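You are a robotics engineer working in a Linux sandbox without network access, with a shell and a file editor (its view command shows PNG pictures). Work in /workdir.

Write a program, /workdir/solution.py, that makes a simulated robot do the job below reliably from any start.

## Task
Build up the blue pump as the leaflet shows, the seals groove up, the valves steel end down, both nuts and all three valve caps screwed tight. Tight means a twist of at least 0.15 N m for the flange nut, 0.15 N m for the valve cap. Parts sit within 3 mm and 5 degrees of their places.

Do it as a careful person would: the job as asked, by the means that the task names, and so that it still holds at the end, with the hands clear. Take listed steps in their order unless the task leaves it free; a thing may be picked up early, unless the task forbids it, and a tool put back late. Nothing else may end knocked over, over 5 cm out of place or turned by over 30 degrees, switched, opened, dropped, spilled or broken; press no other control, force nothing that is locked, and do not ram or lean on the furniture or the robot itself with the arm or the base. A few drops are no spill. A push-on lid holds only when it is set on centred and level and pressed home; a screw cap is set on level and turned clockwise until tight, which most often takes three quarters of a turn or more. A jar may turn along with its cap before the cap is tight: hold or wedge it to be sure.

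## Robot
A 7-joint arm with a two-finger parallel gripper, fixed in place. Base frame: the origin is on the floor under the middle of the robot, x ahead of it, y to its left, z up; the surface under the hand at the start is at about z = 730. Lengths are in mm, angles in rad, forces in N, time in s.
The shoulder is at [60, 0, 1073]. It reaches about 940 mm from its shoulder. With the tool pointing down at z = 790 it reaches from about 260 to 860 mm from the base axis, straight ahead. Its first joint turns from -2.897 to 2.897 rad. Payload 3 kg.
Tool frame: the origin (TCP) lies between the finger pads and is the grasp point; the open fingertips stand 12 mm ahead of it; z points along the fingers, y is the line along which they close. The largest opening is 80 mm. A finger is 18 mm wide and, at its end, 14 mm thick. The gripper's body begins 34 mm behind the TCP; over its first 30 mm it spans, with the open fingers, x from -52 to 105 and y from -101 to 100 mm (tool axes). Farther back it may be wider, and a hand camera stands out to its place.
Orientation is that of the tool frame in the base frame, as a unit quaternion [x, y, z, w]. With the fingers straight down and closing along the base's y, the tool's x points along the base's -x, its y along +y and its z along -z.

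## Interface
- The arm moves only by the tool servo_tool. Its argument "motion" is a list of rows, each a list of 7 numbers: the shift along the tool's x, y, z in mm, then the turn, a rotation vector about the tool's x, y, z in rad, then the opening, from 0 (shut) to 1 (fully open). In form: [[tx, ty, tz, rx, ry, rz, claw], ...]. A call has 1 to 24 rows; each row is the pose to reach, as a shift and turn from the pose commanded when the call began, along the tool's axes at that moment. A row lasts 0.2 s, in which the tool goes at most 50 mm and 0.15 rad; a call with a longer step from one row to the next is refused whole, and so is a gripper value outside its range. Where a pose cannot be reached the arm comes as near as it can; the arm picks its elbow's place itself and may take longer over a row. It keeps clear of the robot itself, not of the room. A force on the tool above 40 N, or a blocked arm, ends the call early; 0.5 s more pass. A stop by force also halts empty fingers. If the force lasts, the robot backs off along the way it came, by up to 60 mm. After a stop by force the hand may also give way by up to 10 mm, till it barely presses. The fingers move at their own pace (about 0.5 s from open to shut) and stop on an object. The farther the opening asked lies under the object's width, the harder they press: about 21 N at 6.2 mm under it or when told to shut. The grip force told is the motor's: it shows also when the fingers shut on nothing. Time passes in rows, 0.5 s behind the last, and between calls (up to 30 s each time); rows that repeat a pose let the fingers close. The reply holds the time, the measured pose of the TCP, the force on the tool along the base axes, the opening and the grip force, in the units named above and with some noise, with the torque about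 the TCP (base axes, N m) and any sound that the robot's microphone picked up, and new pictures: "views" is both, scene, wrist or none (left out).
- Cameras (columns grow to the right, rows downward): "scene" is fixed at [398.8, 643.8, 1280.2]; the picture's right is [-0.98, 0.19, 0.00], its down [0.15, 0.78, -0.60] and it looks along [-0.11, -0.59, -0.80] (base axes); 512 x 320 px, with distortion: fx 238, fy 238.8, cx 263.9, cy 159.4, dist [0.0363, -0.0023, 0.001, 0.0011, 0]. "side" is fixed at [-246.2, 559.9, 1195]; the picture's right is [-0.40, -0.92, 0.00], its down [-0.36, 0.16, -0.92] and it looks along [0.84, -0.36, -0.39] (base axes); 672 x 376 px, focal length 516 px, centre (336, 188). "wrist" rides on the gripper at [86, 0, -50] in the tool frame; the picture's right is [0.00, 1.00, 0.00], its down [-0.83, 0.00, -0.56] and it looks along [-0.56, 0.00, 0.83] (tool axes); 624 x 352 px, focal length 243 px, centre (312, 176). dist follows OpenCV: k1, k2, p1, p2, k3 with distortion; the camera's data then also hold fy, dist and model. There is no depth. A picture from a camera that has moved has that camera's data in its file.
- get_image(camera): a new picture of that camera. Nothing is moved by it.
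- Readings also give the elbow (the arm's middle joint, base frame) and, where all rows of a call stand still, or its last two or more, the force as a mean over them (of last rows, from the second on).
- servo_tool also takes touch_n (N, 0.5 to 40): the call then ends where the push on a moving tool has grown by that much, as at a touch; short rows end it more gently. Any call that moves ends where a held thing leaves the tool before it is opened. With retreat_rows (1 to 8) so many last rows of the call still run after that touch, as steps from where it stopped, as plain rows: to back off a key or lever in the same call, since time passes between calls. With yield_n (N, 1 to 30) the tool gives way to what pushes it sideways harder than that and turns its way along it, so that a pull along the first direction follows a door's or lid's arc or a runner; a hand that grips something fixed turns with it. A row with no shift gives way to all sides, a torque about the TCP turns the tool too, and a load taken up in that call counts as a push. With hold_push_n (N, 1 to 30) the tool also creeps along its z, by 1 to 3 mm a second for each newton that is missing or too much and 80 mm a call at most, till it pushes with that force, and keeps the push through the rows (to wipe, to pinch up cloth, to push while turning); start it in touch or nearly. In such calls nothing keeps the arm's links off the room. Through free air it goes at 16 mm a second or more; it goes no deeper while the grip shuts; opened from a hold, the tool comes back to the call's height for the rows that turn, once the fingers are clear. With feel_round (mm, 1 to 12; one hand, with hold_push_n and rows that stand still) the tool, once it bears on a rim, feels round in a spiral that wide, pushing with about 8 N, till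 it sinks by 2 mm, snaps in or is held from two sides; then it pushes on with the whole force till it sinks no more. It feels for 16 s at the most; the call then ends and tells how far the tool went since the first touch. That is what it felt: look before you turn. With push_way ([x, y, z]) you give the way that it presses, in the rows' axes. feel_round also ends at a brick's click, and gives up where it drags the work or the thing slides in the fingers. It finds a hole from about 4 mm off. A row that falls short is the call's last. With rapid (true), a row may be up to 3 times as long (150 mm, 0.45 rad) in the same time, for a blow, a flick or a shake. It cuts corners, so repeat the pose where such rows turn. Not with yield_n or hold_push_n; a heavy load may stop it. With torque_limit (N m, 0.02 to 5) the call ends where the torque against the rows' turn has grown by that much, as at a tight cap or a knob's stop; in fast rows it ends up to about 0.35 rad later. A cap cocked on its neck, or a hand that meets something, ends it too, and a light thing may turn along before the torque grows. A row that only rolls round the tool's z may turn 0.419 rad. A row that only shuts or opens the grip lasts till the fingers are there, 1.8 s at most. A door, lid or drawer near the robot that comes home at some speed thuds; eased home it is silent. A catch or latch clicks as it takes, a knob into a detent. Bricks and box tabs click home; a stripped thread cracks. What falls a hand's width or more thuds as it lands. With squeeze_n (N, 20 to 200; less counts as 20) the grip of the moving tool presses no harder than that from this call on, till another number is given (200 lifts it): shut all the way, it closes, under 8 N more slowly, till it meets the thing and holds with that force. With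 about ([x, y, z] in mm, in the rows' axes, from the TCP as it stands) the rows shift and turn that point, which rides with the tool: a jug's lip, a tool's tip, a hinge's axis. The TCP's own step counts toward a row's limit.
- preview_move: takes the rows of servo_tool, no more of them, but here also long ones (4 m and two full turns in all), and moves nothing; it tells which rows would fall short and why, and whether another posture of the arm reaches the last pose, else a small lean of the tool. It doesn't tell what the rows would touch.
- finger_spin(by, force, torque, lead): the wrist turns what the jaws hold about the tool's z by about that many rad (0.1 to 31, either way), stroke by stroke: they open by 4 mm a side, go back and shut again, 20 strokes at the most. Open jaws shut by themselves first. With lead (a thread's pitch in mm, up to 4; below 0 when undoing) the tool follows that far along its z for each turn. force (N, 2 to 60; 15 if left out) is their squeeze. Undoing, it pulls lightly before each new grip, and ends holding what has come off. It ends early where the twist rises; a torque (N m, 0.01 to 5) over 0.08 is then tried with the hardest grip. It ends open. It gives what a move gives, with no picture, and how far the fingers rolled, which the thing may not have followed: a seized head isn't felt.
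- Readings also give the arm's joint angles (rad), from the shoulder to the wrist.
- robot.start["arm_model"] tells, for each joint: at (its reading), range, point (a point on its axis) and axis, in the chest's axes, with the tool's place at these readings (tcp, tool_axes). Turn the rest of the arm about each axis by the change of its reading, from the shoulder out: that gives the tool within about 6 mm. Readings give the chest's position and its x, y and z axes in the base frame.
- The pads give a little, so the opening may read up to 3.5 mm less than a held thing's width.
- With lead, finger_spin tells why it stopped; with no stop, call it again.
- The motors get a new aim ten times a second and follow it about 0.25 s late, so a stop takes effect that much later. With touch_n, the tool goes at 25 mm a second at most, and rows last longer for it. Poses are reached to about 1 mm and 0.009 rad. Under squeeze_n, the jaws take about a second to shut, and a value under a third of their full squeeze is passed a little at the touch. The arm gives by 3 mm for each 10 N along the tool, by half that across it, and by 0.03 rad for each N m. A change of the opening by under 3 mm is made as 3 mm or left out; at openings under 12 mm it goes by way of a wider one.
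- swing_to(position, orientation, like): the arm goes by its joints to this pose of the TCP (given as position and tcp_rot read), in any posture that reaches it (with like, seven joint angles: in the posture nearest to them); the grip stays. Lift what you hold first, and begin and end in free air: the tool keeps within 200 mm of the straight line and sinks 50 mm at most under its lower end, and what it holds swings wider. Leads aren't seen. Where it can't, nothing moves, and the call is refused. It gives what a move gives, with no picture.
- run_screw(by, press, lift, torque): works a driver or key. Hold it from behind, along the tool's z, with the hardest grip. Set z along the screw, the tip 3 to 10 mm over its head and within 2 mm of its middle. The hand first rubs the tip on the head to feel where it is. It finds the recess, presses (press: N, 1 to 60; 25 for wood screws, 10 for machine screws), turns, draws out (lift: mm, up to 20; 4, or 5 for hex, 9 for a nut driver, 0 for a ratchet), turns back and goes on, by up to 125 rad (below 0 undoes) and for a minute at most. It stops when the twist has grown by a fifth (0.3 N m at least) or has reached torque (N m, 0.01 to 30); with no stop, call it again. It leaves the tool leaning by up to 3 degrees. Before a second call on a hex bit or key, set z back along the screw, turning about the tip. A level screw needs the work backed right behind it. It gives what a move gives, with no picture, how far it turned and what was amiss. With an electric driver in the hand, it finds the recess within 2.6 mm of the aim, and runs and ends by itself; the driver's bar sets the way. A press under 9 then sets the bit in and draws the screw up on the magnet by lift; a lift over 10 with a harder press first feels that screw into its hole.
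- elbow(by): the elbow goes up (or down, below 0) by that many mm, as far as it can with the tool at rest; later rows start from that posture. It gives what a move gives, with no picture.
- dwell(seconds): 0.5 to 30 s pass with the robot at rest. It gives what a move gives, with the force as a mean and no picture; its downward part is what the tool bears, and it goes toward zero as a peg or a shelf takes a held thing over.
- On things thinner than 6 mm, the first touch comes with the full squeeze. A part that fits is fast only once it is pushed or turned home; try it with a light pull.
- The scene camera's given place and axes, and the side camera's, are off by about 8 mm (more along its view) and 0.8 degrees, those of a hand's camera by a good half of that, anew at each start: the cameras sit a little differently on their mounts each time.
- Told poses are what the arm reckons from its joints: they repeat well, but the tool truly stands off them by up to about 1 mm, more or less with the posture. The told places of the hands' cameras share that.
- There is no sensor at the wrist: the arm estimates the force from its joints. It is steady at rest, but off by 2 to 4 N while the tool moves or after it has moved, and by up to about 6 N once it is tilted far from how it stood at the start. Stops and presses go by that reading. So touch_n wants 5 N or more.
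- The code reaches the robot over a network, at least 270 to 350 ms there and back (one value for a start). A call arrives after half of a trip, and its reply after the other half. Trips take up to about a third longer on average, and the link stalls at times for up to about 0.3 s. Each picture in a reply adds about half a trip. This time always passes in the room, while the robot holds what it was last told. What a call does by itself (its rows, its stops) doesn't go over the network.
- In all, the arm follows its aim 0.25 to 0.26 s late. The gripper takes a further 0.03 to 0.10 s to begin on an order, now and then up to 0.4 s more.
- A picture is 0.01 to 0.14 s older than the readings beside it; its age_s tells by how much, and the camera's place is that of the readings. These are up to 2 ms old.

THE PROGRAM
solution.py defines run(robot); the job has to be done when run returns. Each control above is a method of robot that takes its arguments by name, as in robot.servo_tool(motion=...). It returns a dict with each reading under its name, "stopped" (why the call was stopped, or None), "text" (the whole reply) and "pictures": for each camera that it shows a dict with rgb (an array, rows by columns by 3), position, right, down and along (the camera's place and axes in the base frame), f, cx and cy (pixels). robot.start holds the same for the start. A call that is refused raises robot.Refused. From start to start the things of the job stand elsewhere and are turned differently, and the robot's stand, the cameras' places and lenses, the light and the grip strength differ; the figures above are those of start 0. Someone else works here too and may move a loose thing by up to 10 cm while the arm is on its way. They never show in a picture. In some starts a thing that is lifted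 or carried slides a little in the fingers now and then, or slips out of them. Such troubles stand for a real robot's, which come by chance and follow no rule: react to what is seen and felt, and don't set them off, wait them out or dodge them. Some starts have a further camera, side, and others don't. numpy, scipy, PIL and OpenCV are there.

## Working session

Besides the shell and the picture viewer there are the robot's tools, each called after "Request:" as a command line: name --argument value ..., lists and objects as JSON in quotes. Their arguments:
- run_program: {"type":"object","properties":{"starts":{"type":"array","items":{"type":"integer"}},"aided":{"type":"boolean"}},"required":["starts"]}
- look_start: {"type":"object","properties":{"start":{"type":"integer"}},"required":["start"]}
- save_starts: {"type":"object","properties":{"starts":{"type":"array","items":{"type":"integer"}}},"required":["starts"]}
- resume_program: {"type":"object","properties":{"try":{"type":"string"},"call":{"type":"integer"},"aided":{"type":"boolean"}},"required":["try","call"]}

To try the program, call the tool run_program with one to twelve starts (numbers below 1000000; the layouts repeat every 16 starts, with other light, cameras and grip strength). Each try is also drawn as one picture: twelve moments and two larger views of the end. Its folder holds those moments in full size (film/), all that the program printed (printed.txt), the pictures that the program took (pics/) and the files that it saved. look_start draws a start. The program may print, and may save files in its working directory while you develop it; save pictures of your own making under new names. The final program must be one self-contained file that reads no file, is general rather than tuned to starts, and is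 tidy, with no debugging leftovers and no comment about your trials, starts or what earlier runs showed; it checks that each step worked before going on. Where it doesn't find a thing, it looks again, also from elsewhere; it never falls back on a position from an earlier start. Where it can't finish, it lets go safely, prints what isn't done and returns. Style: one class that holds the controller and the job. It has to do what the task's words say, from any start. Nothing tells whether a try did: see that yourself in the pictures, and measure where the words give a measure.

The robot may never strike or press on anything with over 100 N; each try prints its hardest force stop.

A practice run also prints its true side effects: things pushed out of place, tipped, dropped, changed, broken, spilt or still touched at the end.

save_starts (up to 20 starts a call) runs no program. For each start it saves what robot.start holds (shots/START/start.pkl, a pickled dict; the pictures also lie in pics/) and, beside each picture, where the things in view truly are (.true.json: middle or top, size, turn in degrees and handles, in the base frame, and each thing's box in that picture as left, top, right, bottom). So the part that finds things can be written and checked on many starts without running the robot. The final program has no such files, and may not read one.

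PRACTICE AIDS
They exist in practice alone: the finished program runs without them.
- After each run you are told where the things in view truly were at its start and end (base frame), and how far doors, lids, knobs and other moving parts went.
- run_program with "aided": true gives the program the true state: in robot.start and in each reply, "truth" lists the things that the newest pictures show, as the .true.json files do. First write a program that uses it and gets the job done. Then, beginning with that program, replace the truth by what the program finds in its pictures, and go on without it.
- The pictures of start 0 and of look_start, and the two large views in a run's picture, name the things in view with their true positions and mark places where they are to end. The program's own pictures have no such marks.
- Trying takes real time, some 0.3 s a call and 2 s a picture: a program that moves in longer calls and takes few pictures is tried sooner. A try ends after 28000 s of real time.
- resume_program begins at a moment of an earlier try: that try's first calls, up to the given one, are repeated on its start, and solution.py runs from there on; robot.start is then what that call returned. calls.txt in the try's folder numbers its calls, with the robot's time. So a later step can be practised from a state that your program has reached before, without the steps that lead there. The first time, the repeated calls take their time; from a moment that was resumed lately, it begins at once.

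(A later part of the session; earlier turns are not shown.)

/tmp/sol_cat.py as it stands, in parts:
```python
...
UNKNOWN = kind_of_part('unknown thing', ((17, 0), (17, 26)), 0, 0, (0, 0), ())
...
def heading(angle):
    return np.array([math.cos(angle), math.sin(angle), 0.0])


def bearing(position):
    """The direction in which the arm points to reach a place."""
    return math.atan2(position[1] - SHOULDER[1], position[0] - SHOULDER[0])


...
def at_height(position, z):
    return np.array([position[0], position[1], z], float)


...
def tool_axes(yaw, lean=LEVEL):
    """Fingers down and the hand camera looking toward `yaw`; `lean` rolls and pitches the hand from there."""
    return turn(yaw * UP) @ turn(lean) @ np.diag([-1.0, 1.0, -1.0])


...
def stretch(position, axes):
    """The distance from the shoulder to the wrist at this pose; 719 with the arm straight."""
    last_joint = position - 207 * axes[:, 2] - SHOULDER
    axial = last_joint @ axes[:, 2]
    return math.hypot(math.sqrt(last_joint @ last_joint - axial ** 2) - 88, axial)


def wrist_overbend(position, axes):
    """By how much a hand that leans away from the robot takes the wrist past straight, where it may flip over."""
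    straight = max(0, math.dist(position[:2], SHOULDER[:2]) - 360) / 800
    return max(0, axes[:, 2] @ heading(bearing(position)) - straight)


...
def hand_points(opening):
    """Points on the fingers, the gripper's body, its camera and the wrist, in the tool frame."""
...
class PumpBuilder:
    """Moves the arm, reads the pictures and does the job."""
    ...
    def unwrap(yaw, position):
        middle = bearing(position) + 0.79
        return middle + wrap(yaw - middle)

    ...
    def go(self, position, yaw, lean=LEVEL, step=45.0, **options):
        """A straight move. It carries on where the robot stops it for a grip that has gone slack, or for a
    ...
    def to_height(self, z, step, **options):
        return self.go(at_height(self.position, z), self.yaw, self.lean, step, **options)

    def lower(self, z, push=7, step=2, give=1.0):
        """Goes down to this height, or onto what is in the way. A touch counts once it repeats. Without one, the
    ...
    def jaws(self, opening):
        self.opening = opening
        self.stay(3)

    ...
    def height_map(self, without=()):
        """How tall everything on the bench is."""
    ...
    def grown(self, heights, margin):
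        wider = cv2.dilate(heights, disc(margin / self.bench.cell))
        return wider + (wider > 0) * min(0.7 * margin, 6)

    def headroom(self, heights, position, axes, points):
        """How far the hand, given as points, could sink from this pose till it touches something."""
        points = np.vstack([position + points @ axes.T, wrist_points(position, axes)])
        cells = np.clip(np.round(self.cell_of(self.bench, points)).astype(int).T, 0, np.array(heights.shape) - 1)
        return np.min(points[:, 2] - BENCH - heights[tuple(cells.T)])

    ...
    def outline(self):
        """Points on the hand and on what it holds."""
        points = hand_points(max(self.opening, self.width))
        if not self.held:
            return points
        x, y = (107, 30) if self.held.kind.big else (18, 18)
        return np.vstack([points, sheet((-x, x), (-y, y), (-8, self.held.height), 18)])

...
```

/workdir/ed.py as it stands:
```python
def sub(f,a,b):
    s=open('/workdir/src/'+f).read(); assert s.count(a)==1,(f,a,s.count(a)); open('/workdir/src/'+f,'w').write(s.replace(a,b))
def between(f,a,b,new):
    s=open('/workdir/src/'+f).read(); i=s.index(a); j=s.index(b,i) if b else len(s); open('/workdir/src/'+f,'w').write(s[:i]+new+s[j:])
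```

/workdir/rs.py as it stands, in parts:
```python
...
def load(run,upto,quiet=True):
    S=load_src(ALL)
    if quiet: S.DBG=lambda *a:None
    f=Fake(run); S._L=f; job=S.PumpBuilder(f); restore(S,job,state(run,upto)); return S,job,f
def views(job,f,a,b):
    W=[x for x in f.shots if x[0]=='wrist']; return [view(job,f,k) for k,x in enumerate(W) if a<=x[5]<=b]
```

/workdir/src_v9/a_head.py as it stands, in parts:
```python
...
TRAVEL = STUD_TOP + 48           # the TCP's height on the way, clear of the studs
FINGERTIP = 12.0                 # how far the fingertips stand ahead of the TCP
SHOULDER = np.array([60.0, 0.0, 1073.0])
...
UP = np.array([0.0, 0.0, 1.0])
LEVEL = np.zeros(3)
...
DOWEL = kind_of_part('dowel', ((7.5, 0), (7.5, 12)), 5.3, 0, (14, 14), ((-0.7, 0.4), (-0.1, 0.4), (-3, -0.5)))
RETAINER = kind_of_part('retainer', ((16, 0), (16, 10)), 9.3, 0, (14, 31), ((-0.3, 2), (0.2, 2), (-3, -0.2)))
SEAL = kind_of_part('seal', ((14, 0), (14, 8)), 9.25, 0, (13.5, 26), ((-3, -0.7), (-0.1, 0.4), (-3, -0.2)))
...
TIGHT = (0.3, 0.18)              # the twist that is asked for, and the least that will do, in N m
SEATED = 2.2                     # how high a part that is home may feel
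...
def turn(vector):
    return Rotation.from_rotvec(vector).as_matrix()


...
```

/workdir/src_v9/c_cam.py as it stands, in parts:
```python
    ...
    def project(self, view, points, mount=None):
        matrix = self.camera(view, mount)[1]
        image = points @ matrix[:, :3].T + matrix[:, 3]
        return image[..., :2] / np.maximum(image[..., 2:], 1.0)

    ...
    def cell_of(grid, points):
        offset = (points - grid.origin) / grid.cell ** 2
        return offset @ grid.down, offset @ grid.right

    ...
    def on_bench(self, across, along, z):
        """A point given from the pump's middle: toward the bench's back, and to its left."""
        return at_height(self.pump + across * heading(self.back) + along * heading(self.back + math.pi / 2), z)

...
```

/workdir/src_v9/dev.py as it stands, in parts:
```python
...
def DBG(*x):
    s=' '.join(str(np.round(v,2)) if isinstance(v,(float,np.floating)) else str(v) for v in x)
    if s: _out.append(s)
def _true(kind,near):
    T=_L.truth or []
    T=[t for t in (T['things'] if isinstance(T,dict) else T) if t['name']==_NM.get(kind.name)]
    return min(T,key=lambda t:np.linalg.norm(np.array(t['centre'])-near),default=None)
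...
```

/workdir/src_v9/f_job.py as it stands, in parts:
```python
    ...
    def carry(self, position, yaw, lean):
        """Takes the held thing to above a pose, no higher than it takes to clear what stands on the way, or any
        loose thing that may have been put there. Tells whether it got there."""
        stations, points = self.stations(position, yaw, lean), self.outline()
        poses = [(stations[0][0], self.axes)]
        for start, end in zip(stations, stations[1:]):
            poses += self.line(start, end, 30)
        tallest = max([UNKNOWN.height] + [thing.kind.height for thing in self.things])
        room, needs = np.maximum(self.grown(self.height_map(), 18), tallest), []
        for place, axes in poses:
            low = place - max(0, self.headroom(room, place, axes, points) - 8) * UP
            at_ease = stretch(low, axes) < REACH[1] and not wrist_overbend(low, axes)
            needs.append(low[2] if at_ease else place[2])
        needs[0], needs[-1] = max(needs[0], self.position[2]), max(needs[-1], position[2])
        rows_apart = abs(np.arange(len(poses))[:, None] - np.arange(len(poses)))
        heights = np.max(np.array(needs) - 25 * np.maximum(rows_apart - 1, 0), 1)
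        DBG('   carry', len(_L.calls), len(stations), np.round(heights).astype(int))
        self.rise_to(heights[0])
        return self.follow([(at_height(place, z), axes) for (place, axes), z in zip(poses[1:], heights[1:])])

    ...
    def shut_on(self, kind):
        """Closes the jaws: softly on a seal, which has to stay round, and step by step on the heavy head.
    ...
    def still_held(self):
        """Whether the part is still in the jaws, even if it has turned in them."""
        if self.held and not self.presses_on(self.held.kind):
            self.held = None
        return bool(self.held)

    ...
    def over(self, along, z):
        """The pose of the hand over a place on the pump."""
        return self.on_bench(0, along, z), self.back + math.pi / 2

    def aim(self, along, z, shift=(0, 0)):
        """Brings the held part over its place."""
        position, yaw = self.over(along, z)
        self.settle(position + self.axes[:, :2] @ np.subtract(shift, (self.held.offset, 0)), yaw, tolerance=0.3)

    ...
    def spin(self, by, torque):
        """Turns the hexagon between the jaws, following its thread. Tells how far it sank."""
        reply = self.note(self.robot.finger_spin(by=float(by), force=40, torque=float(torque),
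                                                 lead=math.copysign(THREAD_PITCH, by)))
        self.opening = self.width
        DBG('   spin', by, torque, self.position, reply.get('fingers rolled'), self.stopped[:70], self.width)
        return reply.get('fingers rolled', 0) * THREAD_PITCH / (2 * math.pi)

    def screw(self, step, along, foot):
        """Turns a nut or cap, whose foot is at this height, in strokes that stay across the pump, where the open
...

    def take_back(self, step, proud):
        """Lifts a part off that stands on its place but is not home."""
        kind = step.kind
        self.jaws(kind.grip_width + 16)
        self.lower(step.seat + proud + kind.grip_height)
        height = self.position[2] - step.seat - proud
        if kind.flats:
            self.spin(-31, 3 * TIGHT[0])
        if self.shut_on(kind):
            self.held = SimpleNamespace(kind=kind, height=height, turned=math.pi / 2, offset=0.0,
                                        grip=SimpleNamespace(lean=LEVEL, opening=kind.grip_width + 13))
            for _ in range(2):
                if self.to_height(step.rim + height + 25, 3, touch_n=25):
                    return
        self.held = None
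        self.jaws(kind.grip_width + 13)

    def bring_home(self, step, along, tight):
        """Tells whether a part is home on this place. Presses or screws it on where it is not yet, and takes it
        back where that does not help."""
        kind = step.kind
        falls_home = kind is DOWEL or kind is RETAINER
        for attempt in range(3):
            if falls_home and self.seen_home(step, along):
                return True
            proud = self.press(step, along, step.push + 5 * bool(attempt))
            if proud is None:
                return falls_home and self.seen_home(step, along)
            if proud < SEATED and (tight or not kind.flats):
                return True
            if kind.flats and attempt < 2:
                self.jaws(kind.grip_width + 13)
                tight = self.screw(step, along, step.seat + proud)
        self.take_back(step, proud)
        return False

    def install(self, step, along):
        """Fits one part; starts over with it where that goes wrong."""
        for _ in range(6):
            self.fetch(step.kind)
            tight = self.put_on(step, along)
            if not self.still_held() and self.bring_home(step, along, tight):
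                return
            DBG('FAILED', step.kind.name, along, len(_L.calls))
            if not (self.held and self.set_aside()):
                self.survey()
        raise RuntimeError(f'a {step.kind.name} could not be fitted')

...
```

```bash
cd /workdir; sed -n '/^def tool_axes/,/^def segment/p' src/a_head.py; sed -n '/def project/,/def finger_mask/p' src/c_cam.py;  sed -n '/def side_shadows/,/def missing/p' src/d_see.py; cat > t60.py <<'EOF'
from rs import *
run='runs/065_start155'
S,job,f=load(run,870)
print([(t.kind.name,t.place) for t in job.things])
t=[t for t in job.things if t.kind.name=='cap'][0]
h=job.height_map([t]); im=cv2.applyColorMap(np.uint8(np.clip(h*1.5,0,255)),cv2.COLORMAP_JET)
r,c=job.cell_of(job.bench,t.place[None])[0] if job.cell_of(job.bench,t.place[None]).shape==(1,2) else [x[0] for x in job.cell_of(job.bench,t.place[None])]
cv2.circle(im,(int(c),int(r)),6,(255,255,255),1)
cv2.imwrite('v/h155.png',cv2.resize(im,None,fx=2,fy=2,interpolation=cv2.INTER_NEAREST))
EOF
time python3 t60.py
```

```text
def tool_axes(yaw, lean=LEVEL):
    """Fingers down and the hand camera looking toward `yaw`; `lean` rolls and pitches the hand from there."""
    return turn(yaw * UP) @ turn(lean) @ np.diag([-1.0, 1.0, -1.0])


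def pitched(angle):
    """The lean that lifts the hand camera and tips its view down, toward the vertical."""
    return np.array([0.0, angle, 0.0])


def stretch(position, axes):
    """The distance from the shoulder to the wrist at this pose; 719 with the arm straight."""
    last_joint = position - 207 * axes[:, 2] - SHOULDER
    axial = last_joint @ axes[:, 2]
    return math.hypot(math.sqrt(last_joint @ last_joint - axial ** 2) - 88, axial)


def wrist_overbend(position, axes):
    """By how much a hand that leans away from the robot takes the wrist past straight, where it may flip over."""
    straight = max(0, math.dist(position[:2], SHOULDER[:2]) - 360) / 800
    return max(0, axes[:, 2] @ heading(bearing(position)) - straight)


def wrist_points(position, axes):
    """Points on the underside of the wrist and the forearm at this pose."""
    last_joint = position - 207 * axes[:, 2]
    aside = np.cross(axes[:, 2], SHOULDER - last_joint)
    aside /= np.linalg.norm(aside)
    wrist = last_joint + 88 * np.cross(aside, axes[:, 2])
    inward = (SHOULDER - wrist) / np.linalg.norm(SHOULDER - wrist)
    a, b = np.meshgrid(np.arange(-120, 121, 12), np.arange(-36, 160, 12))
    return wrist + a.reshape(-1, 1) * aside + b.reshape(-1, 1) * inward - 58 * UP


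def sheet(xs, ys, zs, spacing=6):
    """Points that fill these three spans."""
    spans = [np.linspace(*span, 1 + math.ceil((span[1] - span[0]) / spacing)) for span in (xs, ys, zs)]
    return np.stack(np.meshgrid(*spans), -1).reshape(-1, 3)


def hand_points(opening):
    """Points on the fingers, the gripper's body, its camera and the wrist, in the tool frame."""
    finger = np.vstack([sheet((-9, 9), (opening / 2, opening / 2 + thick), (z, z), 5)
                        for thick, z in ((14, 12), (18, 2), (22, -8), (26, -18))])
    return np.vstack([
        finger, finger * [1, -1, 1], sheet((-22, 22), (-102, 102), (-34, -34)),
        sheet((-32, 32), (-60, 60), (-45, -45), 8), sheet((-26, 26), (-102, 102), (-115, -55), 30),
        sheet((-52, -30), (-15, 15), (-43, -43)), sheet((76, 110), (-15, 15), (-45, -45)),
        sheet((-52, 110), (-15, 15), (-84, -72), 15), *[arc((0, 0, z), 50, 16)[:, :3] for z in (-120, -170, -220)]])


def segment(a, b, count):
    def project(self, view, points, mount=None):
        matrix = self.camera(view, mount)[1]
        image = points @ matrix[:, :3].T + matrix[:, 3]
        return image[..., :2] / np.maximum(image[..., 2:], 1.0)

    def finger_mask(self, view):
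    def side_shadows(big, across, along):
        """The wedges beside the leaflet that it hides from the camera but does not fill."""
        front = across[(big * (across[:, None] > 100)).argmax(0)]
        middle = abs(along) < 100
        slope, offset = np.polyfit(along[middle], front[middle], 1)
        behind = across[:, None] - slope * along - offset
        off_the_edge = along[abs(front - slope * along - offset) > 5]
        ends = off_the_edge[off_the_edge < 0].max(initial=-999), off_the_edge[off_the_edge > 0].min(initial=999)
        if not 300 < ends[1] - ends[0] < 600:
            return np.zeros(big.shape, bool)
        aside = np.maximum(ends[0] - along - slope * behind, along + slope * behind - ends[1])
        return (aside > 2) & (aside < np.minimum(behind + 8, 70)) & (across[:, None] < 290)

    def map_bench(self, views):
        """Maps the big things round the work: a wall, leaflets that lean back, and low things at the side."""
        solid, count = self.merged(views, lambda view: view.solid, self.bench, BENCH + 3)
        across, along = [(np.arange(size) - size // 2) * self.bench.cell for size in self.bench.shape]
        taken = np.uint8(np.where(count > 0.5, solid > 0.8, across[:, None] > 150))
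        big = taken * cv2.dilate(cv2.morphologyEx(taken, cv2.MORPH_OPEN, disc(10)), disc(4))
        heights, upright = np.float32(100 * big), big * ~self.side_shadows(big, across, along)
        rising = 0
        for row in np.flatnonzero(across > 100):
            heights[row] = rising = upright[row] * (rising + 1.9 * self.bench.cell)
        seen = (count > 0.5) & (abs(along) < 300)
        off_the_bench = (across < 0) & ((taken * seen).sum(1) > 0.8 * np.maximum(seen.sum(1), 50))
        edge = across[off_the_bench].max(initial=-999)
        heights[across < edge + 14] = 0
        heights[:, big[abs(across + 50) < 150].mean(0) > 0.95] = 1000
        self.fixed, self.bare = heights, (1 - big) * (across[:, None] > edge)

    def missing(self, kind):
[('cap', array([859.58, 291.7 , 730.  ])), ('stray jet', array([202.31, 556.27, 730.  ])), ('stray jet', array([254.58, 608.64, 730.  ])), ('unknown thing', array([862.19, 396.4 , 730.  ]))]Traceback (most recent call last):
  File "/workdir/t60.py", line 7, in <module>
    r,c=job.cell_of(job.bench,t.place[None])[0] if job.cell_of(job.bench,t.place[None]).shape==(1,2) else [x[0] for x in job.cell_of(job.bench,t.place[None])]
                                                   ^^^^^^^^^^^^^^^^^^^^^^^^^^^^^^^^^^^^^^^^^^
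AttributeError: 'tuple' object has no attribute 'shape'

real	0m16.315s
user	0m16.681s
sys	0m0.176s
```

```bash
cd /workdir; cat > t60.py <<'EOF'
from rs import *
import math,collections
run='runs/065_start155'
S,job,f=load(run,870)
t=[t for t in job.things if t.kind.name=='cap'][0]
h=job.height_map([t]); im=cv2.applyColorMap(np.uint8(np.clip(h*1.5,0,255)),cv2.COLORMAP_JET)
r,c=[x[0] for x in job.cell_of(job.bench,t.place[None])]
cv2.circle(im,(int(c),int(r)),6,(255,255,255),1)
cv2.imwrite('v/h155.png',cv2.resize(im,None,fx=2,fy=2,interpolation=cv2.INTER_NEAREST))
print(job.pump,job.back,S.bearing(t.place),(t.place-job.pump)@S.heading(job.back),(t.place-job.pump)@S.heading(job.back+math.pi/2))
pts=S.hand_points(39)
room=job.grown(h,2)
out=[]
for yaw in np.radians(np.arange(0,360,10)):
  for roll in 0.08*np.arange(-8,9):
    for pitch in 0.1*np.arange(-9,10):
        lean=np.array([roll,pitch,0]); ax=S.tool_axes(yaw,lean)
        z=max(20,1.5-(pts@S.tool_axes(0,lean)[2]).min())
        p=t.place+z*S.UP
        st=S.stretch(p,ax); tw=abs(job.unwrap(yaw,p)-S.bearing(p)-0.79); ob=S.wrist_overbend(p,ax)
        if st<713 and tw<2.62 and ob<0.21:
            out.append((job.headroom(room,p,ax,pts),round(yaw-S.bearing(p),2),round(roll,2),round(pitch,2),round(z,1),round(st),round(tw,2),round(ob,2)))
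out.sort(reverse=True); print(len(out))
ok=[o for o in out if o[0]>0]; print(len(ok))
for o in sorted(ok,key=lambda o:abs(o[2])*2+abs(o[3]))[:25]: print(*o)
for o in out[:5]: print(*o)
EOF
time python3 t60.py
```

```text
[470.48  371.972 730.   ] 0.7863725728570352 0.34981181559497837 218.04911547567593 -332.10890869182276
2089
0
-11.035025382614322 5.41 0.4 -0.9 65.4 671 1.66 0.13
-13.27891459389491 5.24 0.48 -0.9 66.7 673 1.84 0.11
-14.617730336136816 5.24 0.24 -0.4 23.4 710 1.84 0
-16.95897361690882 4.89 0.4 -0.3 27.5 704 2.19 0
-17.06573381280134 5.24 0.56 -0.8 58.1 673 1.84 0.14
real	0m1.114s
user	0m1.294s
sys	0m0.024s
```

View /workdir/v/h155.png

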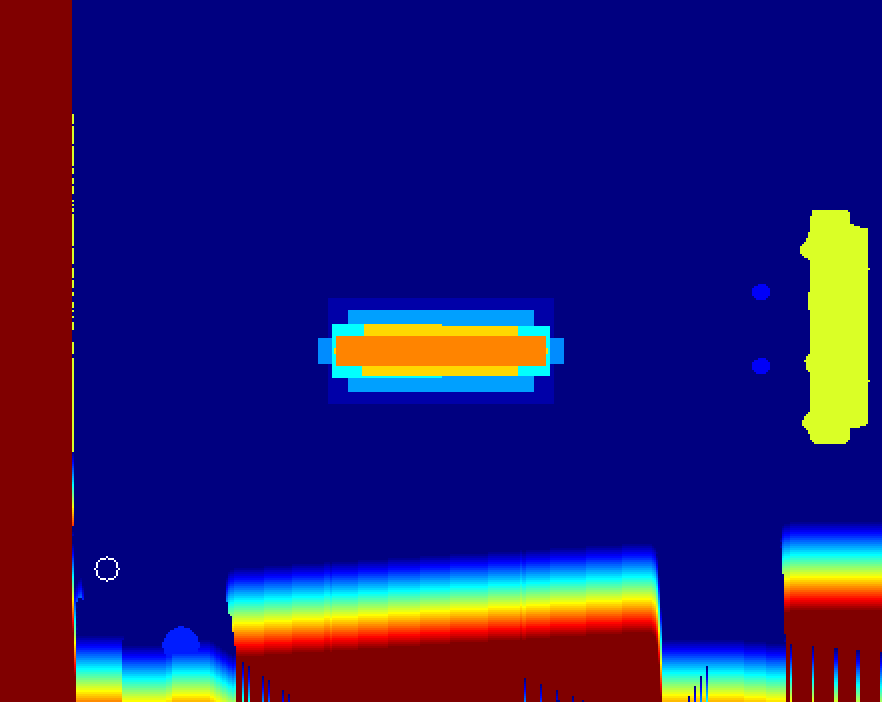

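```bash
cd /workdir; grep -A9 '^pick 696' runs/065_start155/out.txt | cut -c1-200; grep -h 'carry' runs/065_*/out.txt | awk '{gsub(/[\[\]]/,""); print $4}' | sort -n | awk '{a[int($1/10)*10]++} END{for(k in a) print k,a[k]}' | sort -n; cat > t61.py <<'EOF'
from rs import *
import math
S,job,f=load('runs/065_start155',707)
print(job.position,job.yaw,job.held and job.held.height)
pts=job.outline()
tallest = max([S.UNKNOWN.height] + [thing.kind.height for thing in job.things])
room=np.maximum(job.grown(job.height_map(), 18), tallest)
for z in (765,790,820,850,905):
    p=S.at_height(job.position,z); print(z,job.headroom(room,p,job.axes,pts),job.headroom(job.grown(job.height_map(), 8),p,job.axes,pts),S.stretch(p,job.axes),S.wrist_overbend(p,job.axes))
EOF
python3 t61.py
```

```text
pick 696 cap [774.75 298.76] yaw 1.56 [0. 0. 0.] 10
   travel [0.15 1.24 0.2 ]  [ 0.19  1.13  0.35  1.03 -0.37  1.03 -1.03]
  refind cap [ 0.73 -0.65] str 0.79 share 0.93 None est [775.48 298.11]
  down [-0.48 -0.01  0.  ] 
  shut [0.22 0.59 0.  ] 23.6 27.6 
  inhand shut w 23.6 f 27.6
   carry 709 2 [905 905 880 855 837 858 883 891 891 891 896 896]
  !! 709 [775.0, 298.7, 878.9] 0.0 stopped in row 5: the held thing left the tool; the commanded pose is 
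   travel [-0.08 -0.17  0.1 ]  [ 0.05  0.35  0.68  2.2  -0.36  0.7  -1.37]
  inhand hover w 0.0 f 22.3
780 24
790 12
800 75
810 23
820 21
830 25
840 10
850 5
860 14
870 3
880 3
890 2
900 17
920 6
930 4
950 2
[775.7 298.7 750. ] 1.5679674743673644 20.0
765 -937.3017145920879 -885.9313210891526 694.6376265836252 0
790 -912.3017145920879 -860.9313210891526 691.4404974353544 0
820 -882.3017145920879 -830.9313210891526 688.7831205802638 0
850 -852.3017145920879 -800.9313210891526 687.4259252295781 0
905 -797.3017145920879 -745.9313210891526 688.33502345827 0
```

```bash
cd /workdir; sed -n 112,130p runs/065_start160/out.txt | cut -c1-170; echo ...; sed -n 255,272p runs/065_start160/out.txt | cut -c1-170; echo; sed -n '/^pick 18[0-9]/,/^pick 2[5-9]/p' runs/065_start158/out.txt | cut -c1-150 | head -60
```

```text
  down [ 0.26 -0.01 -0.3 ] 
  !! 274 [432.4, 306.3, 742.7] 26.2 stopped in row 3: the held thing left the tool; the commanded pose is 
  shut [ 0.26 -0.31 -0.7 ] 26.6 1.5 
  inhand shut w 26.6 f 1.5
   carry 277 2 [800 802 802 810 828 848 859 884 884 884 884]
   travel [-0.91  0.67  0.  ]  [ 0.16  0.54  0.52  1.99 -0.4   0.71 -1.44]
  inhand hover w 26.2 f 1.1
   lower 2.3 False [-2.7, -0.6, 5.4]
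   lower 1.0 False [-3.4, -1.1, 9.3]
  !! 294 [541.8, 372.2, 831.8] 20.6 stopped in row 11: the force on the tool passed its limit at 40 N (the
   lower 4.3 True [-2.2, 1.1, -3.1]
   lower 5.4 False [-2.6, 1.0, 6.2]
   lower 14.2 True [-0.8, 2.0, 1.8]
  press 9.7
   lower 0.0 False [-0.5, 0.8, 0.2]
   lower 3.5 False [-2.2, -1.2, 8.9]
  press -1.0
pick 304 head [456.58 165.  ] yaw 2.34 [0 0 0] 12
   travel [0.52 0.9  0.8 ]  [-0.15  0.23  0.48  2.61 -0.31  0.35 -1.71]
...
  press 0.3
pick 619 cap [688.75 112.73] yaw 0.68 [0. 0. 0.] 12
   travel [ 1.25 -0.43  0.6 ]  [ 0.02  0.67  0.17  1.85 -0.18  0.63 -0.4 ]
  refind cap [0.1  0.09] str 0.82 share 1.0 None est [688.86 112.82]
  down [ 0.04 -0.82 -0.6 ] 
  shut [0.24 0.18 0.1 ] 23.4 30.0 
  inhand shut w 23.4 f 30.0
   carry 634 2 [784 784 784 791 816 841 866 891 891 891 891 891 896 896]
   travel [ 0.66  0.86 -0.8 ]  [-0.03  0.54  0.57  1.9  -0.39  0.82 -1.6 ]
  inhand hover w 23.4 f 30.1
  !! 638 [610.8, 301.2, 863.9] 23.4 stopped in row 8: the force on the tool passed its limit at 40 N (the 
   lower 4.8 True [-1.7, 2.6, -1.2]
   lower 4.1 True [-2.0, 1.8, -0.3]
  set 843.1
   spin 1.05 0.3 [610.8 301.6 862.9] 1.05  37.4
   spin 2.11 0.3 [611.7 301.5 862.3] 2.11  37.4
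   spin 2.09 0.3 [611.7 301.2 862. ] 2.09  37.4
   spin 2.09 0.3 [611.7 300.9 861.5] 2.09  37.4
```

```bash
cd /workdir; cat > t58.py <<'EOF'
from rs import *
import sys
run='runs/065_start152'
S,job,f=load(run,660)
vs=views(job,f,440,870)
for v in vs:
    c=job.project(v,np.array([job.on_bench(0,a,815) for a in (-50,0,50)]))
    print(v.call,v.tcp,c.round().ravel())
EOF
time python3 t58.py; sed -n '/def snap/,/def camera/p' src/c_cam.py; sed -n '/def sample/,/def pin/p' src/d_see.py;  sed -n '/def tones/,/def built_solids/p' src/d_see.py; sed -n '/def marked/,/def identify/p' src/d_see.py
```

```text
454 [449.7 208.  929.6] [409. 306. 460. 307. 509. 307.]
456 [327.6 328.8 929.6] [237. 308. 288. 309. 338. 309.]
458 [209.5 449.1 930.5] [ 64. 308. 116. 308. 167. 307.]
460 [293.3 534.1 929.1] [ 22. 192.  82. 193. 142. 193.]
462 [413.9 411.8 931.1] [226. 194. 286. 194. 345. 194.]
464 [533.3 294.1 931. ] [428. 193. 487. 193. 546. 194.]
467 [512.4 271.4 930.1] [183. 199. 138. 226.  96. 251.]
469 [392.5 392.9 930.3] [387. 115. 323. 129. 260. 142.]
471 [272.6 512.9 930.9] [614. 133. 551. 133. 487. 133.]
473 [357.1 597.1 929.8] [574. 291. 519. 290. 464. 289.]
475 [476.7 476.5 929.8] [407. 269. 351. 281. 296. 292.]
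477 [596.4 356.2 930.3] [252. 325. 205. 348. 160. 370.]
481 [520.5 486.9 799.5] [  36.  376.  -66.  320. -286.  197.]
485 [521.1 488.  775.6] [-300. -622.  341. -611.  972. -599.]
489 [520.  487.1 799.6] [840. 218. 657. 327. 567. 379.]
493 [520.  487.  774.9] [436. 622. 298. 624. 160. 625.]
498 [520.3 488.7 795.4] [ 257. -538.  637. -252.  878.  -71.]
517 [193.  392.9 792.7] [-50232. -50045. -45114. -35611. -39997. -21177.]
559 [412.7 539.6 795.3] [-478.  182. -285.  144.  -68.  102.]
582 [193.6 393.1 793.1] [-50222. -49854. -45012. -35405. -39802. -20956.]
618 [316.5 345.1 821.3] [-190.  187.  -15.  277.   86.  330.]
662 [296.9 371.9 821. ] [-782. -423. -230.   63.  -50.  222.]
698 [297.8 370.3 820.6] [-795. -408. -232.   72.  -50.  227.]
738 [297.9 370.5 821.2] [-778. -403. -230.   71.  -50.  226.]
770 [297.  371.1 821. ] [-814. -423. -236.   68.  -52.  226.]
801 [298.1 371.4 820.1] [-827. -435. -237.   68.  -52.  227.]
    def snap(self):
        """A picture from the hand camera, taken at rest."""
        picture = self.robot.get_image(camera='wrist')['pictures']['wrist']
        left, _, right = np.linalg.svd(np.stack([picture[k] for k in ('right', 'down', 'along')], 1))
        view = SimpleNamespace(
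            rgb=np.asarray(picture['rgb']), eye=np.array(picture['position'], float), axes=left @ right,
            f=picture['f'], centre=np.array([picture['cx'], picture['cy']]) - 0.5)
        view.clear = self.finger_mask(view)
        return view

    def camera(self, view, mount=None):
    def sample(self, view, image, points):
        pixels = self.project(view, points).astype(np.float32)
        return cv2.remap(image, pixels[None], None, cv2.INTER_LINEAR)[0]

    def top_tone(self, views, place, kind, radius):
        ring = arc(place + kind.height * UP, radius, 16)[:, :3]
        return np.median([self.sample(view, view.tone, ring).mean(0) for view in views], 0)

    def witnesses(self, views, place):
        """The views that show this place best."""
        ring = np.vstack([arc(place + z * UP, 10, 8)[:, :3] for z in (0, 16)])
        rated = [(np.mean(self.sample(view, view.open, ring)), math.dist(view.eye, place), view) for view in views]
        rated = [(seen - distance / 1000, view) for seen, distance, view in rated
                 if seen > 0.45 and math.dist(view.eye[:2], place[:2]) < 1.5 * (view.eye[2] - BENCH)]
        return [view for _, view in sorted(rated, key=lambda pair: -pair[0])[:8]]

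    def edge_strength(self, view, points, tangents):
        """From 0 to 1: how sharply the picture changes across these bits of edge."""
        if not hasattr(view, 'slopes'):
            logs = np.log(cv2.GaussianBlur(view.rgb.astype(np.float32), (0, 0), 0.7) + 8)
            view.slopes = [cv2.Sobel(logs, -1, dx, 1 - dx, scale=0.125) for dx in (1, 0)]
        pixels = self.project(view, points)
        way = self.project(view, points + 0.1 * tangents) - pixels
        way /= np.linalg.norm(way, axis=-1, keepdims=True) + 1e-9
        gx, gy, clear = [cv2.remap(image, pixels.astype(np.float32), None, cv2.INTER_LINEAR)
                         for image in (*view.slopes, view.clear)]
        across = np.linalg.norm(gx * way[..., 1:] - gy * way[..., :1], axis=-1)
        along = np.linalg.norm(gx * way[..., :1] + gy * way[..., 1:], axis=-1)
        slope = np.maximum(across - along, 0)
        return clear * slope / (slope + 0.08), clear

    def pin(self, views, kind, place, play, model=part_edges, yaws=None):
    def tones(view):
        """Lightness, greenness and warmth of each pixel."""
        red, green, blue = cv2.split(np.log(cv2.GaussianBlur(view.rgb.astype(np.float32), (0, 0), 0.7) + 6))
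        return cv2.merge([(red + green + blue) / 3, green - (red + blue) / 2, red - blue])

    def learn_mat(self, views):
        """Takes the mat's colour from round the pump."""
        grid = self.grid(self.pump, 150, 220, 4.0)
        tones = np.concatenate([self.flatten(view, self.tones(view), grid, BENCH)
                                [self.flatten(view, view.clear, grid, BENCH) > 0] for view in views])
        self.mat = np.median(tones[tones[:, 1] > 0.06], 0)

    def contrast(self, view):
        """Gives the view `tone`, the colour against that of the mat near by, and `solid`: 1 where it is no mat."""
        if hasattr(view, 'solid'):
            return
        tones = self.tones(view)
        greenish = (abs(tones[..., 1] - self.mat[1] - 0.02) < 0.08) & (abs(tones[..., 2] - self.mat[2]) < 0.16)
        weight = greenish = cv2.erode(greenish.astype(np.float32), disc(1)) * view.clear
        mat = tones.copy()
        mat[..., 1:] = self.mat[1:]
        for sigma in (16, 9):
            mat = (blur(tones * weight[..., None], sigma) + 0.02 * mat) / (blur(weight, sigma)[..., None] + 0.02)
            unlike = np.linalg.norm((tones - mat) / np.float32([0.33, 0.065, 0.15]), axis=2)
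            weight = greenish * cv2.erode((unlike < 1).astype(np.float32), disc(1))
        view.tone, view.solid = tones - mat, ramp(unlike, 0.8, 1.5).astype(np.float32)

    def built_solids(self):
    def marked(self, views, kind, place, yaw):
        """Above 0 where the colours bear out that a part's ends are where this pose has them, below 0 where not."""
        if kind.name not in MARKS:
            return 0.0
        channel, least, *rings = MARKS[kind.name]
        axes, tones = turn(yaw * UP), []
        for radius, z in rings:
            seen = [(view, fallen_edges(kind, (view.eye - place) @ axes, arc((0, 0, z), radius, 32))[:, :3])
                    for view in views]
            tones.append([tone[channel] for view, points in seen if len(points)
                          for tone in self.sample(view, view.tone, place + points @ axes.T)])
        return np.clip(np.mean(tones[0]) - np.mean(tones[1]) - least, -0.2, 0.2) if all(tones) else 0.0

    def recognise(self, views, place):
        """The part that these close views show at this place, in whatever way it lies. None if it is no part."""
        best = SimpleNamespace(kind=None, score=0.39)
        for kind in (*SMALL, *FALLEN):
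            fits = [self.pin(views, kind, place, 10, fallen_edges)]
            if 0 < kind.tilt < math.pi:
                fits.append(self.pin(views, kind, fits[0][0], 2, fallen_edges, [fits[0][1] + math.pi]))
            for spot, yaw, strength, _ in fits:
                ring = arc(spot + kind.middle * UP, 0.7 * kind.upright.radius, 16)[:, :3]
                brass = np.median([self.sample(view, view.tone, ring)[:, 2] for view in views]) > 0.55
                score = strength + 0.3 * self.marked(views, kind, spot, yaw)
                if score > best.score and (brass == (kind.upright is CAP) or kind.upright is RETAINER):
                    best = SimpleNamespace(kind=kind, place=spot, yaw=yaw, score=score)
        return best if best.kind else None

    def identify(self, views, place):
real	0m0.544s
user	0m0.696s
sys	0m0.048s
```

```bash
cd /workdir; cat x/pre.py; cat x/head.py; cat mkx.sh; cat ed.py; ls x; cat > t62.py <<'EOF'
import pickle,numpy as np,glob,collections
D=collections.defaultdict(list)
for r in sorted(glob.glob('runs/06[025]_*')+glob.glob('runs/058_*')):
    try: L=pickle.load(open(r+'/log.pkl','rb'))
    except Exception: continue
    for i,(n,k,rp) in enumerate(L[:-1]):
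        if n=='servo_tool' and k.get('touch_n') in (8,13,18,15,20) and round(k['motion'][0][6]*80,1) in (0,12,20.5,28) and not L[i+1][1].get('touch_n'):
            D[round(k['motion'][0][6]*80,1),k['touch_n']].append(rp['gripper_width']-k['motion'][0][6]*80)
for k,v in D.items(): print(k,len(v),np.percentile(v,[0,50,95,99,100]).round(1))
EOF
python3 t62.py
```

```text
def SHOW(job,name,tag='',near=None):
    job.snap(); T=_L.truth or []
    T=[t for t in (T['things'] if isinstance(T,dict) else T) if name in t['name']]
    t=min(T,key=lambda t:np.linalg.norm(np.array(t['centre'])-job.position),default=None)
    DBG('  ',tag,len(_L.calls)-1,job.position,'w',job.width,job.squeeze,t and (t['centre'],t['tilt'],t['foot_top_z']))
    return t
def BEGIN(job):
    views = job.find_pump()[1:7]
    job.learn_mat(views)
    job.bench = job.grid(job.pump, 350, 440, 2.0)
    job.fixed = np.zeros(job.bench.shape, np.float32)
    job.survey(views)
def _run(robot):
    job=PumpBuilder(robot); BEGIN(job); DEV(job)
def _run(robot):
    job=PumpBuilder(robot); job.to_do=job.to_do[7:9]; job.run()
cd /workdir && cat src/a_head.py src/b_arm.py src/c_cam.py src/d_see.py src/e_plan.py src/f_job.py src/dev.py x/pre.py $1 > solution.py && python3 -m py_compile solution.py
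def sub(f,a,b):
    s=open('/workdir/src/'+f).read(); assert s.count(a)==1,(f,a,s.count(a)); open('/workdir/src/'+f,'w').write(s.replace(a,b))
def between(f,a,b,new):
    s=open('/workdir/src/'+f).read(); i=s.index(a); j=s.index(b,i) if b else len(s); open('/workdir/src/'+f,'w').write(s[:i]+new+s[j:])
a.py
drag.py
head.py
post.py
pre.py
rec.py
seal.py
seal2.py
seal3.py
seal4.py
skew.py
str.py
str2.py
topple.py
turn.py
(0.0, 8) 832 [ 0.  14.7 47.1 47.4 47.6]
(20.5, 13) 144 [-0.5  0.   0.4  0.9  0.9]
(20.5, 18) 10 [-0.5 -0.1  1.2  1.6  1.7]
(28.0, 15) 46 [0.  0.6 1.1 1.4 1.5]
(12.0, 8) 90 [-0.5  0.3  0.6  0.6  0.6]
(20.5, 8) 5 [-0.3 -0.1  0.2  0.3  0.3]
(0.0, 20) 1 [0. 0. 0. 0. 0.]
```

```bash
cd /workdir; cat > t63.py <<'EOF'
from ed import *
sub('f_job.py','''        room, needs = np.maximum(self.grown(self.height_map(), 18), tallest), []
''','''        room, needs = np.maximum(self.grown(self.height_map(), 18), tallest), []
        room[room >= WALL] = tallest    # rising does not help there
''')
sub('d_see.py','> 0.95] = 1000','> 0.95] = WALL')
sub('a_head.py','''FINGERTIP = 12.0 ''','''WALL = 1000.0                    # how tall a wall is on the map of the bench
FINGERTIP = 12.0 ''')
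between('f_job.py','    def take_back(','    def install(','''    def take_back(self, step, proud):
        """Lifts a part off that stands on its place but is not home. Tells whether it came along."""
        kind = step.kind
        self.jaws(kind.grip_width + 16)
        self.lower(step.seat + proud + kind.grip_height)
        height = self.position[2] - step.seat - proud
        if kind.flats:
            self.spin(-31, 3 * TIGHT[0])
        if self.shut_on(kind):
            self.held = SimpleNamespace(kind=kind, height=height, turned=math.pi / 2, offset=0.0,
                                        grip=SimpleNamespace(lean=LEVEL, opening=kind.grip_width + 13))
            if any(self.to_height(step.rim + height + 25, 3, touch_n=25) for _ in range(2)) and self.still_held():
                return True
        self.held = None
        self.jaws(kind.grip_width + 13)
        return False

    def bring_home(self, step, along, tight):
        """Tells whether a part is home on this place. Presses or screws it on where it is not yet, and takes it
        back where that does not help. A seal is also looked at, since the fingertips may pass one that hangs askew."""
        kind = step.kind
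        falls_home = kind is DOWEL or kind is RETAINER
        for attempt in range(9):
            if falls_home and self.seen_home(step, along):
                return True
            proud = self.press(step, along, step.push + 5 * bool(attempt))
            if proud is None:
                return falls_home and self.seen_home(step, along)
            if proud < SEATED and (self.seen_home(step, along) if kind is SEAL else tight or not kind.flats):
                return True
            if attempt % 3 == 2:
                if self.take_back(step, proud):
                    return False
            elif kind.flats:
                self.jaws(kind.grip_width + 13)
                tight = self.screw(step, along, step.seat + proud)
        raise RuntimeError(f'a {kind.name} is stuck on its place')

''')
EOF
python3 t63.py; cat > x/cock.py <<'EOF'
class Job(PumpBuilder):
    spoilt=set()
    def slip_on(self, step, along):
        if along in self.spoilt: return PumpBuilder.slip_on(self,step,along)
        self.spoilt.add(along)
        g=np.random.default_rng(int(self.position[0]*1000)%100000)
        shift=(g.uniform(-2.5,2.5),g.choice([-1,1])*g.uniform(2,4.2))
        DBG('SHIFT',np.round(shift,1))
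        z = step.rim + self.held.height + 1.2
        self.to_height(z + 1, 5)
        self.aim(along, z, shift)
        self.to_height(self.position[2] - 5, 6)
        self.lower(step.release + self.held.height)
    def seen_home(self,step,along):
        ok=PumpBuilder.seen_home(self,step,along)
        if step.kind is SEAL:
            t=_true(SEAL,self.on_bench(0,along,812))
            ok=bool(t and np.linalg.norm(np.array(t['centre'])-self.on_bench(0,along,808))<3)
            DBG('LOOK',len(_L.calls)-1,along,ok,t and (np.array(t['centre'])-self.on_bench(0,along,808))@turn(self.back*UP),t and t['tilt'])
        return ok
    def press(self,step,along,push):
        if step.kind is SEAL:
            w=self.opening; self.seen_home(step,along)
        return PumpBuilder.press(self,step,along,push)
    def take_back(self,step,proud):
        self.go(*self.over(self.to_do[0][1],self.position[2]))
        r=PumpBuilder.take_back(self,step,proud); DBG('TOOK',r,self.width,self.squeeze); return r
def _run(robot):
    job=Job(robot); job.spoilt=set(); job.to_do=job.to_do[2:8]; job.run()
EOF
sh mkx.sh x/cock.py
```

```text
(no output)
```

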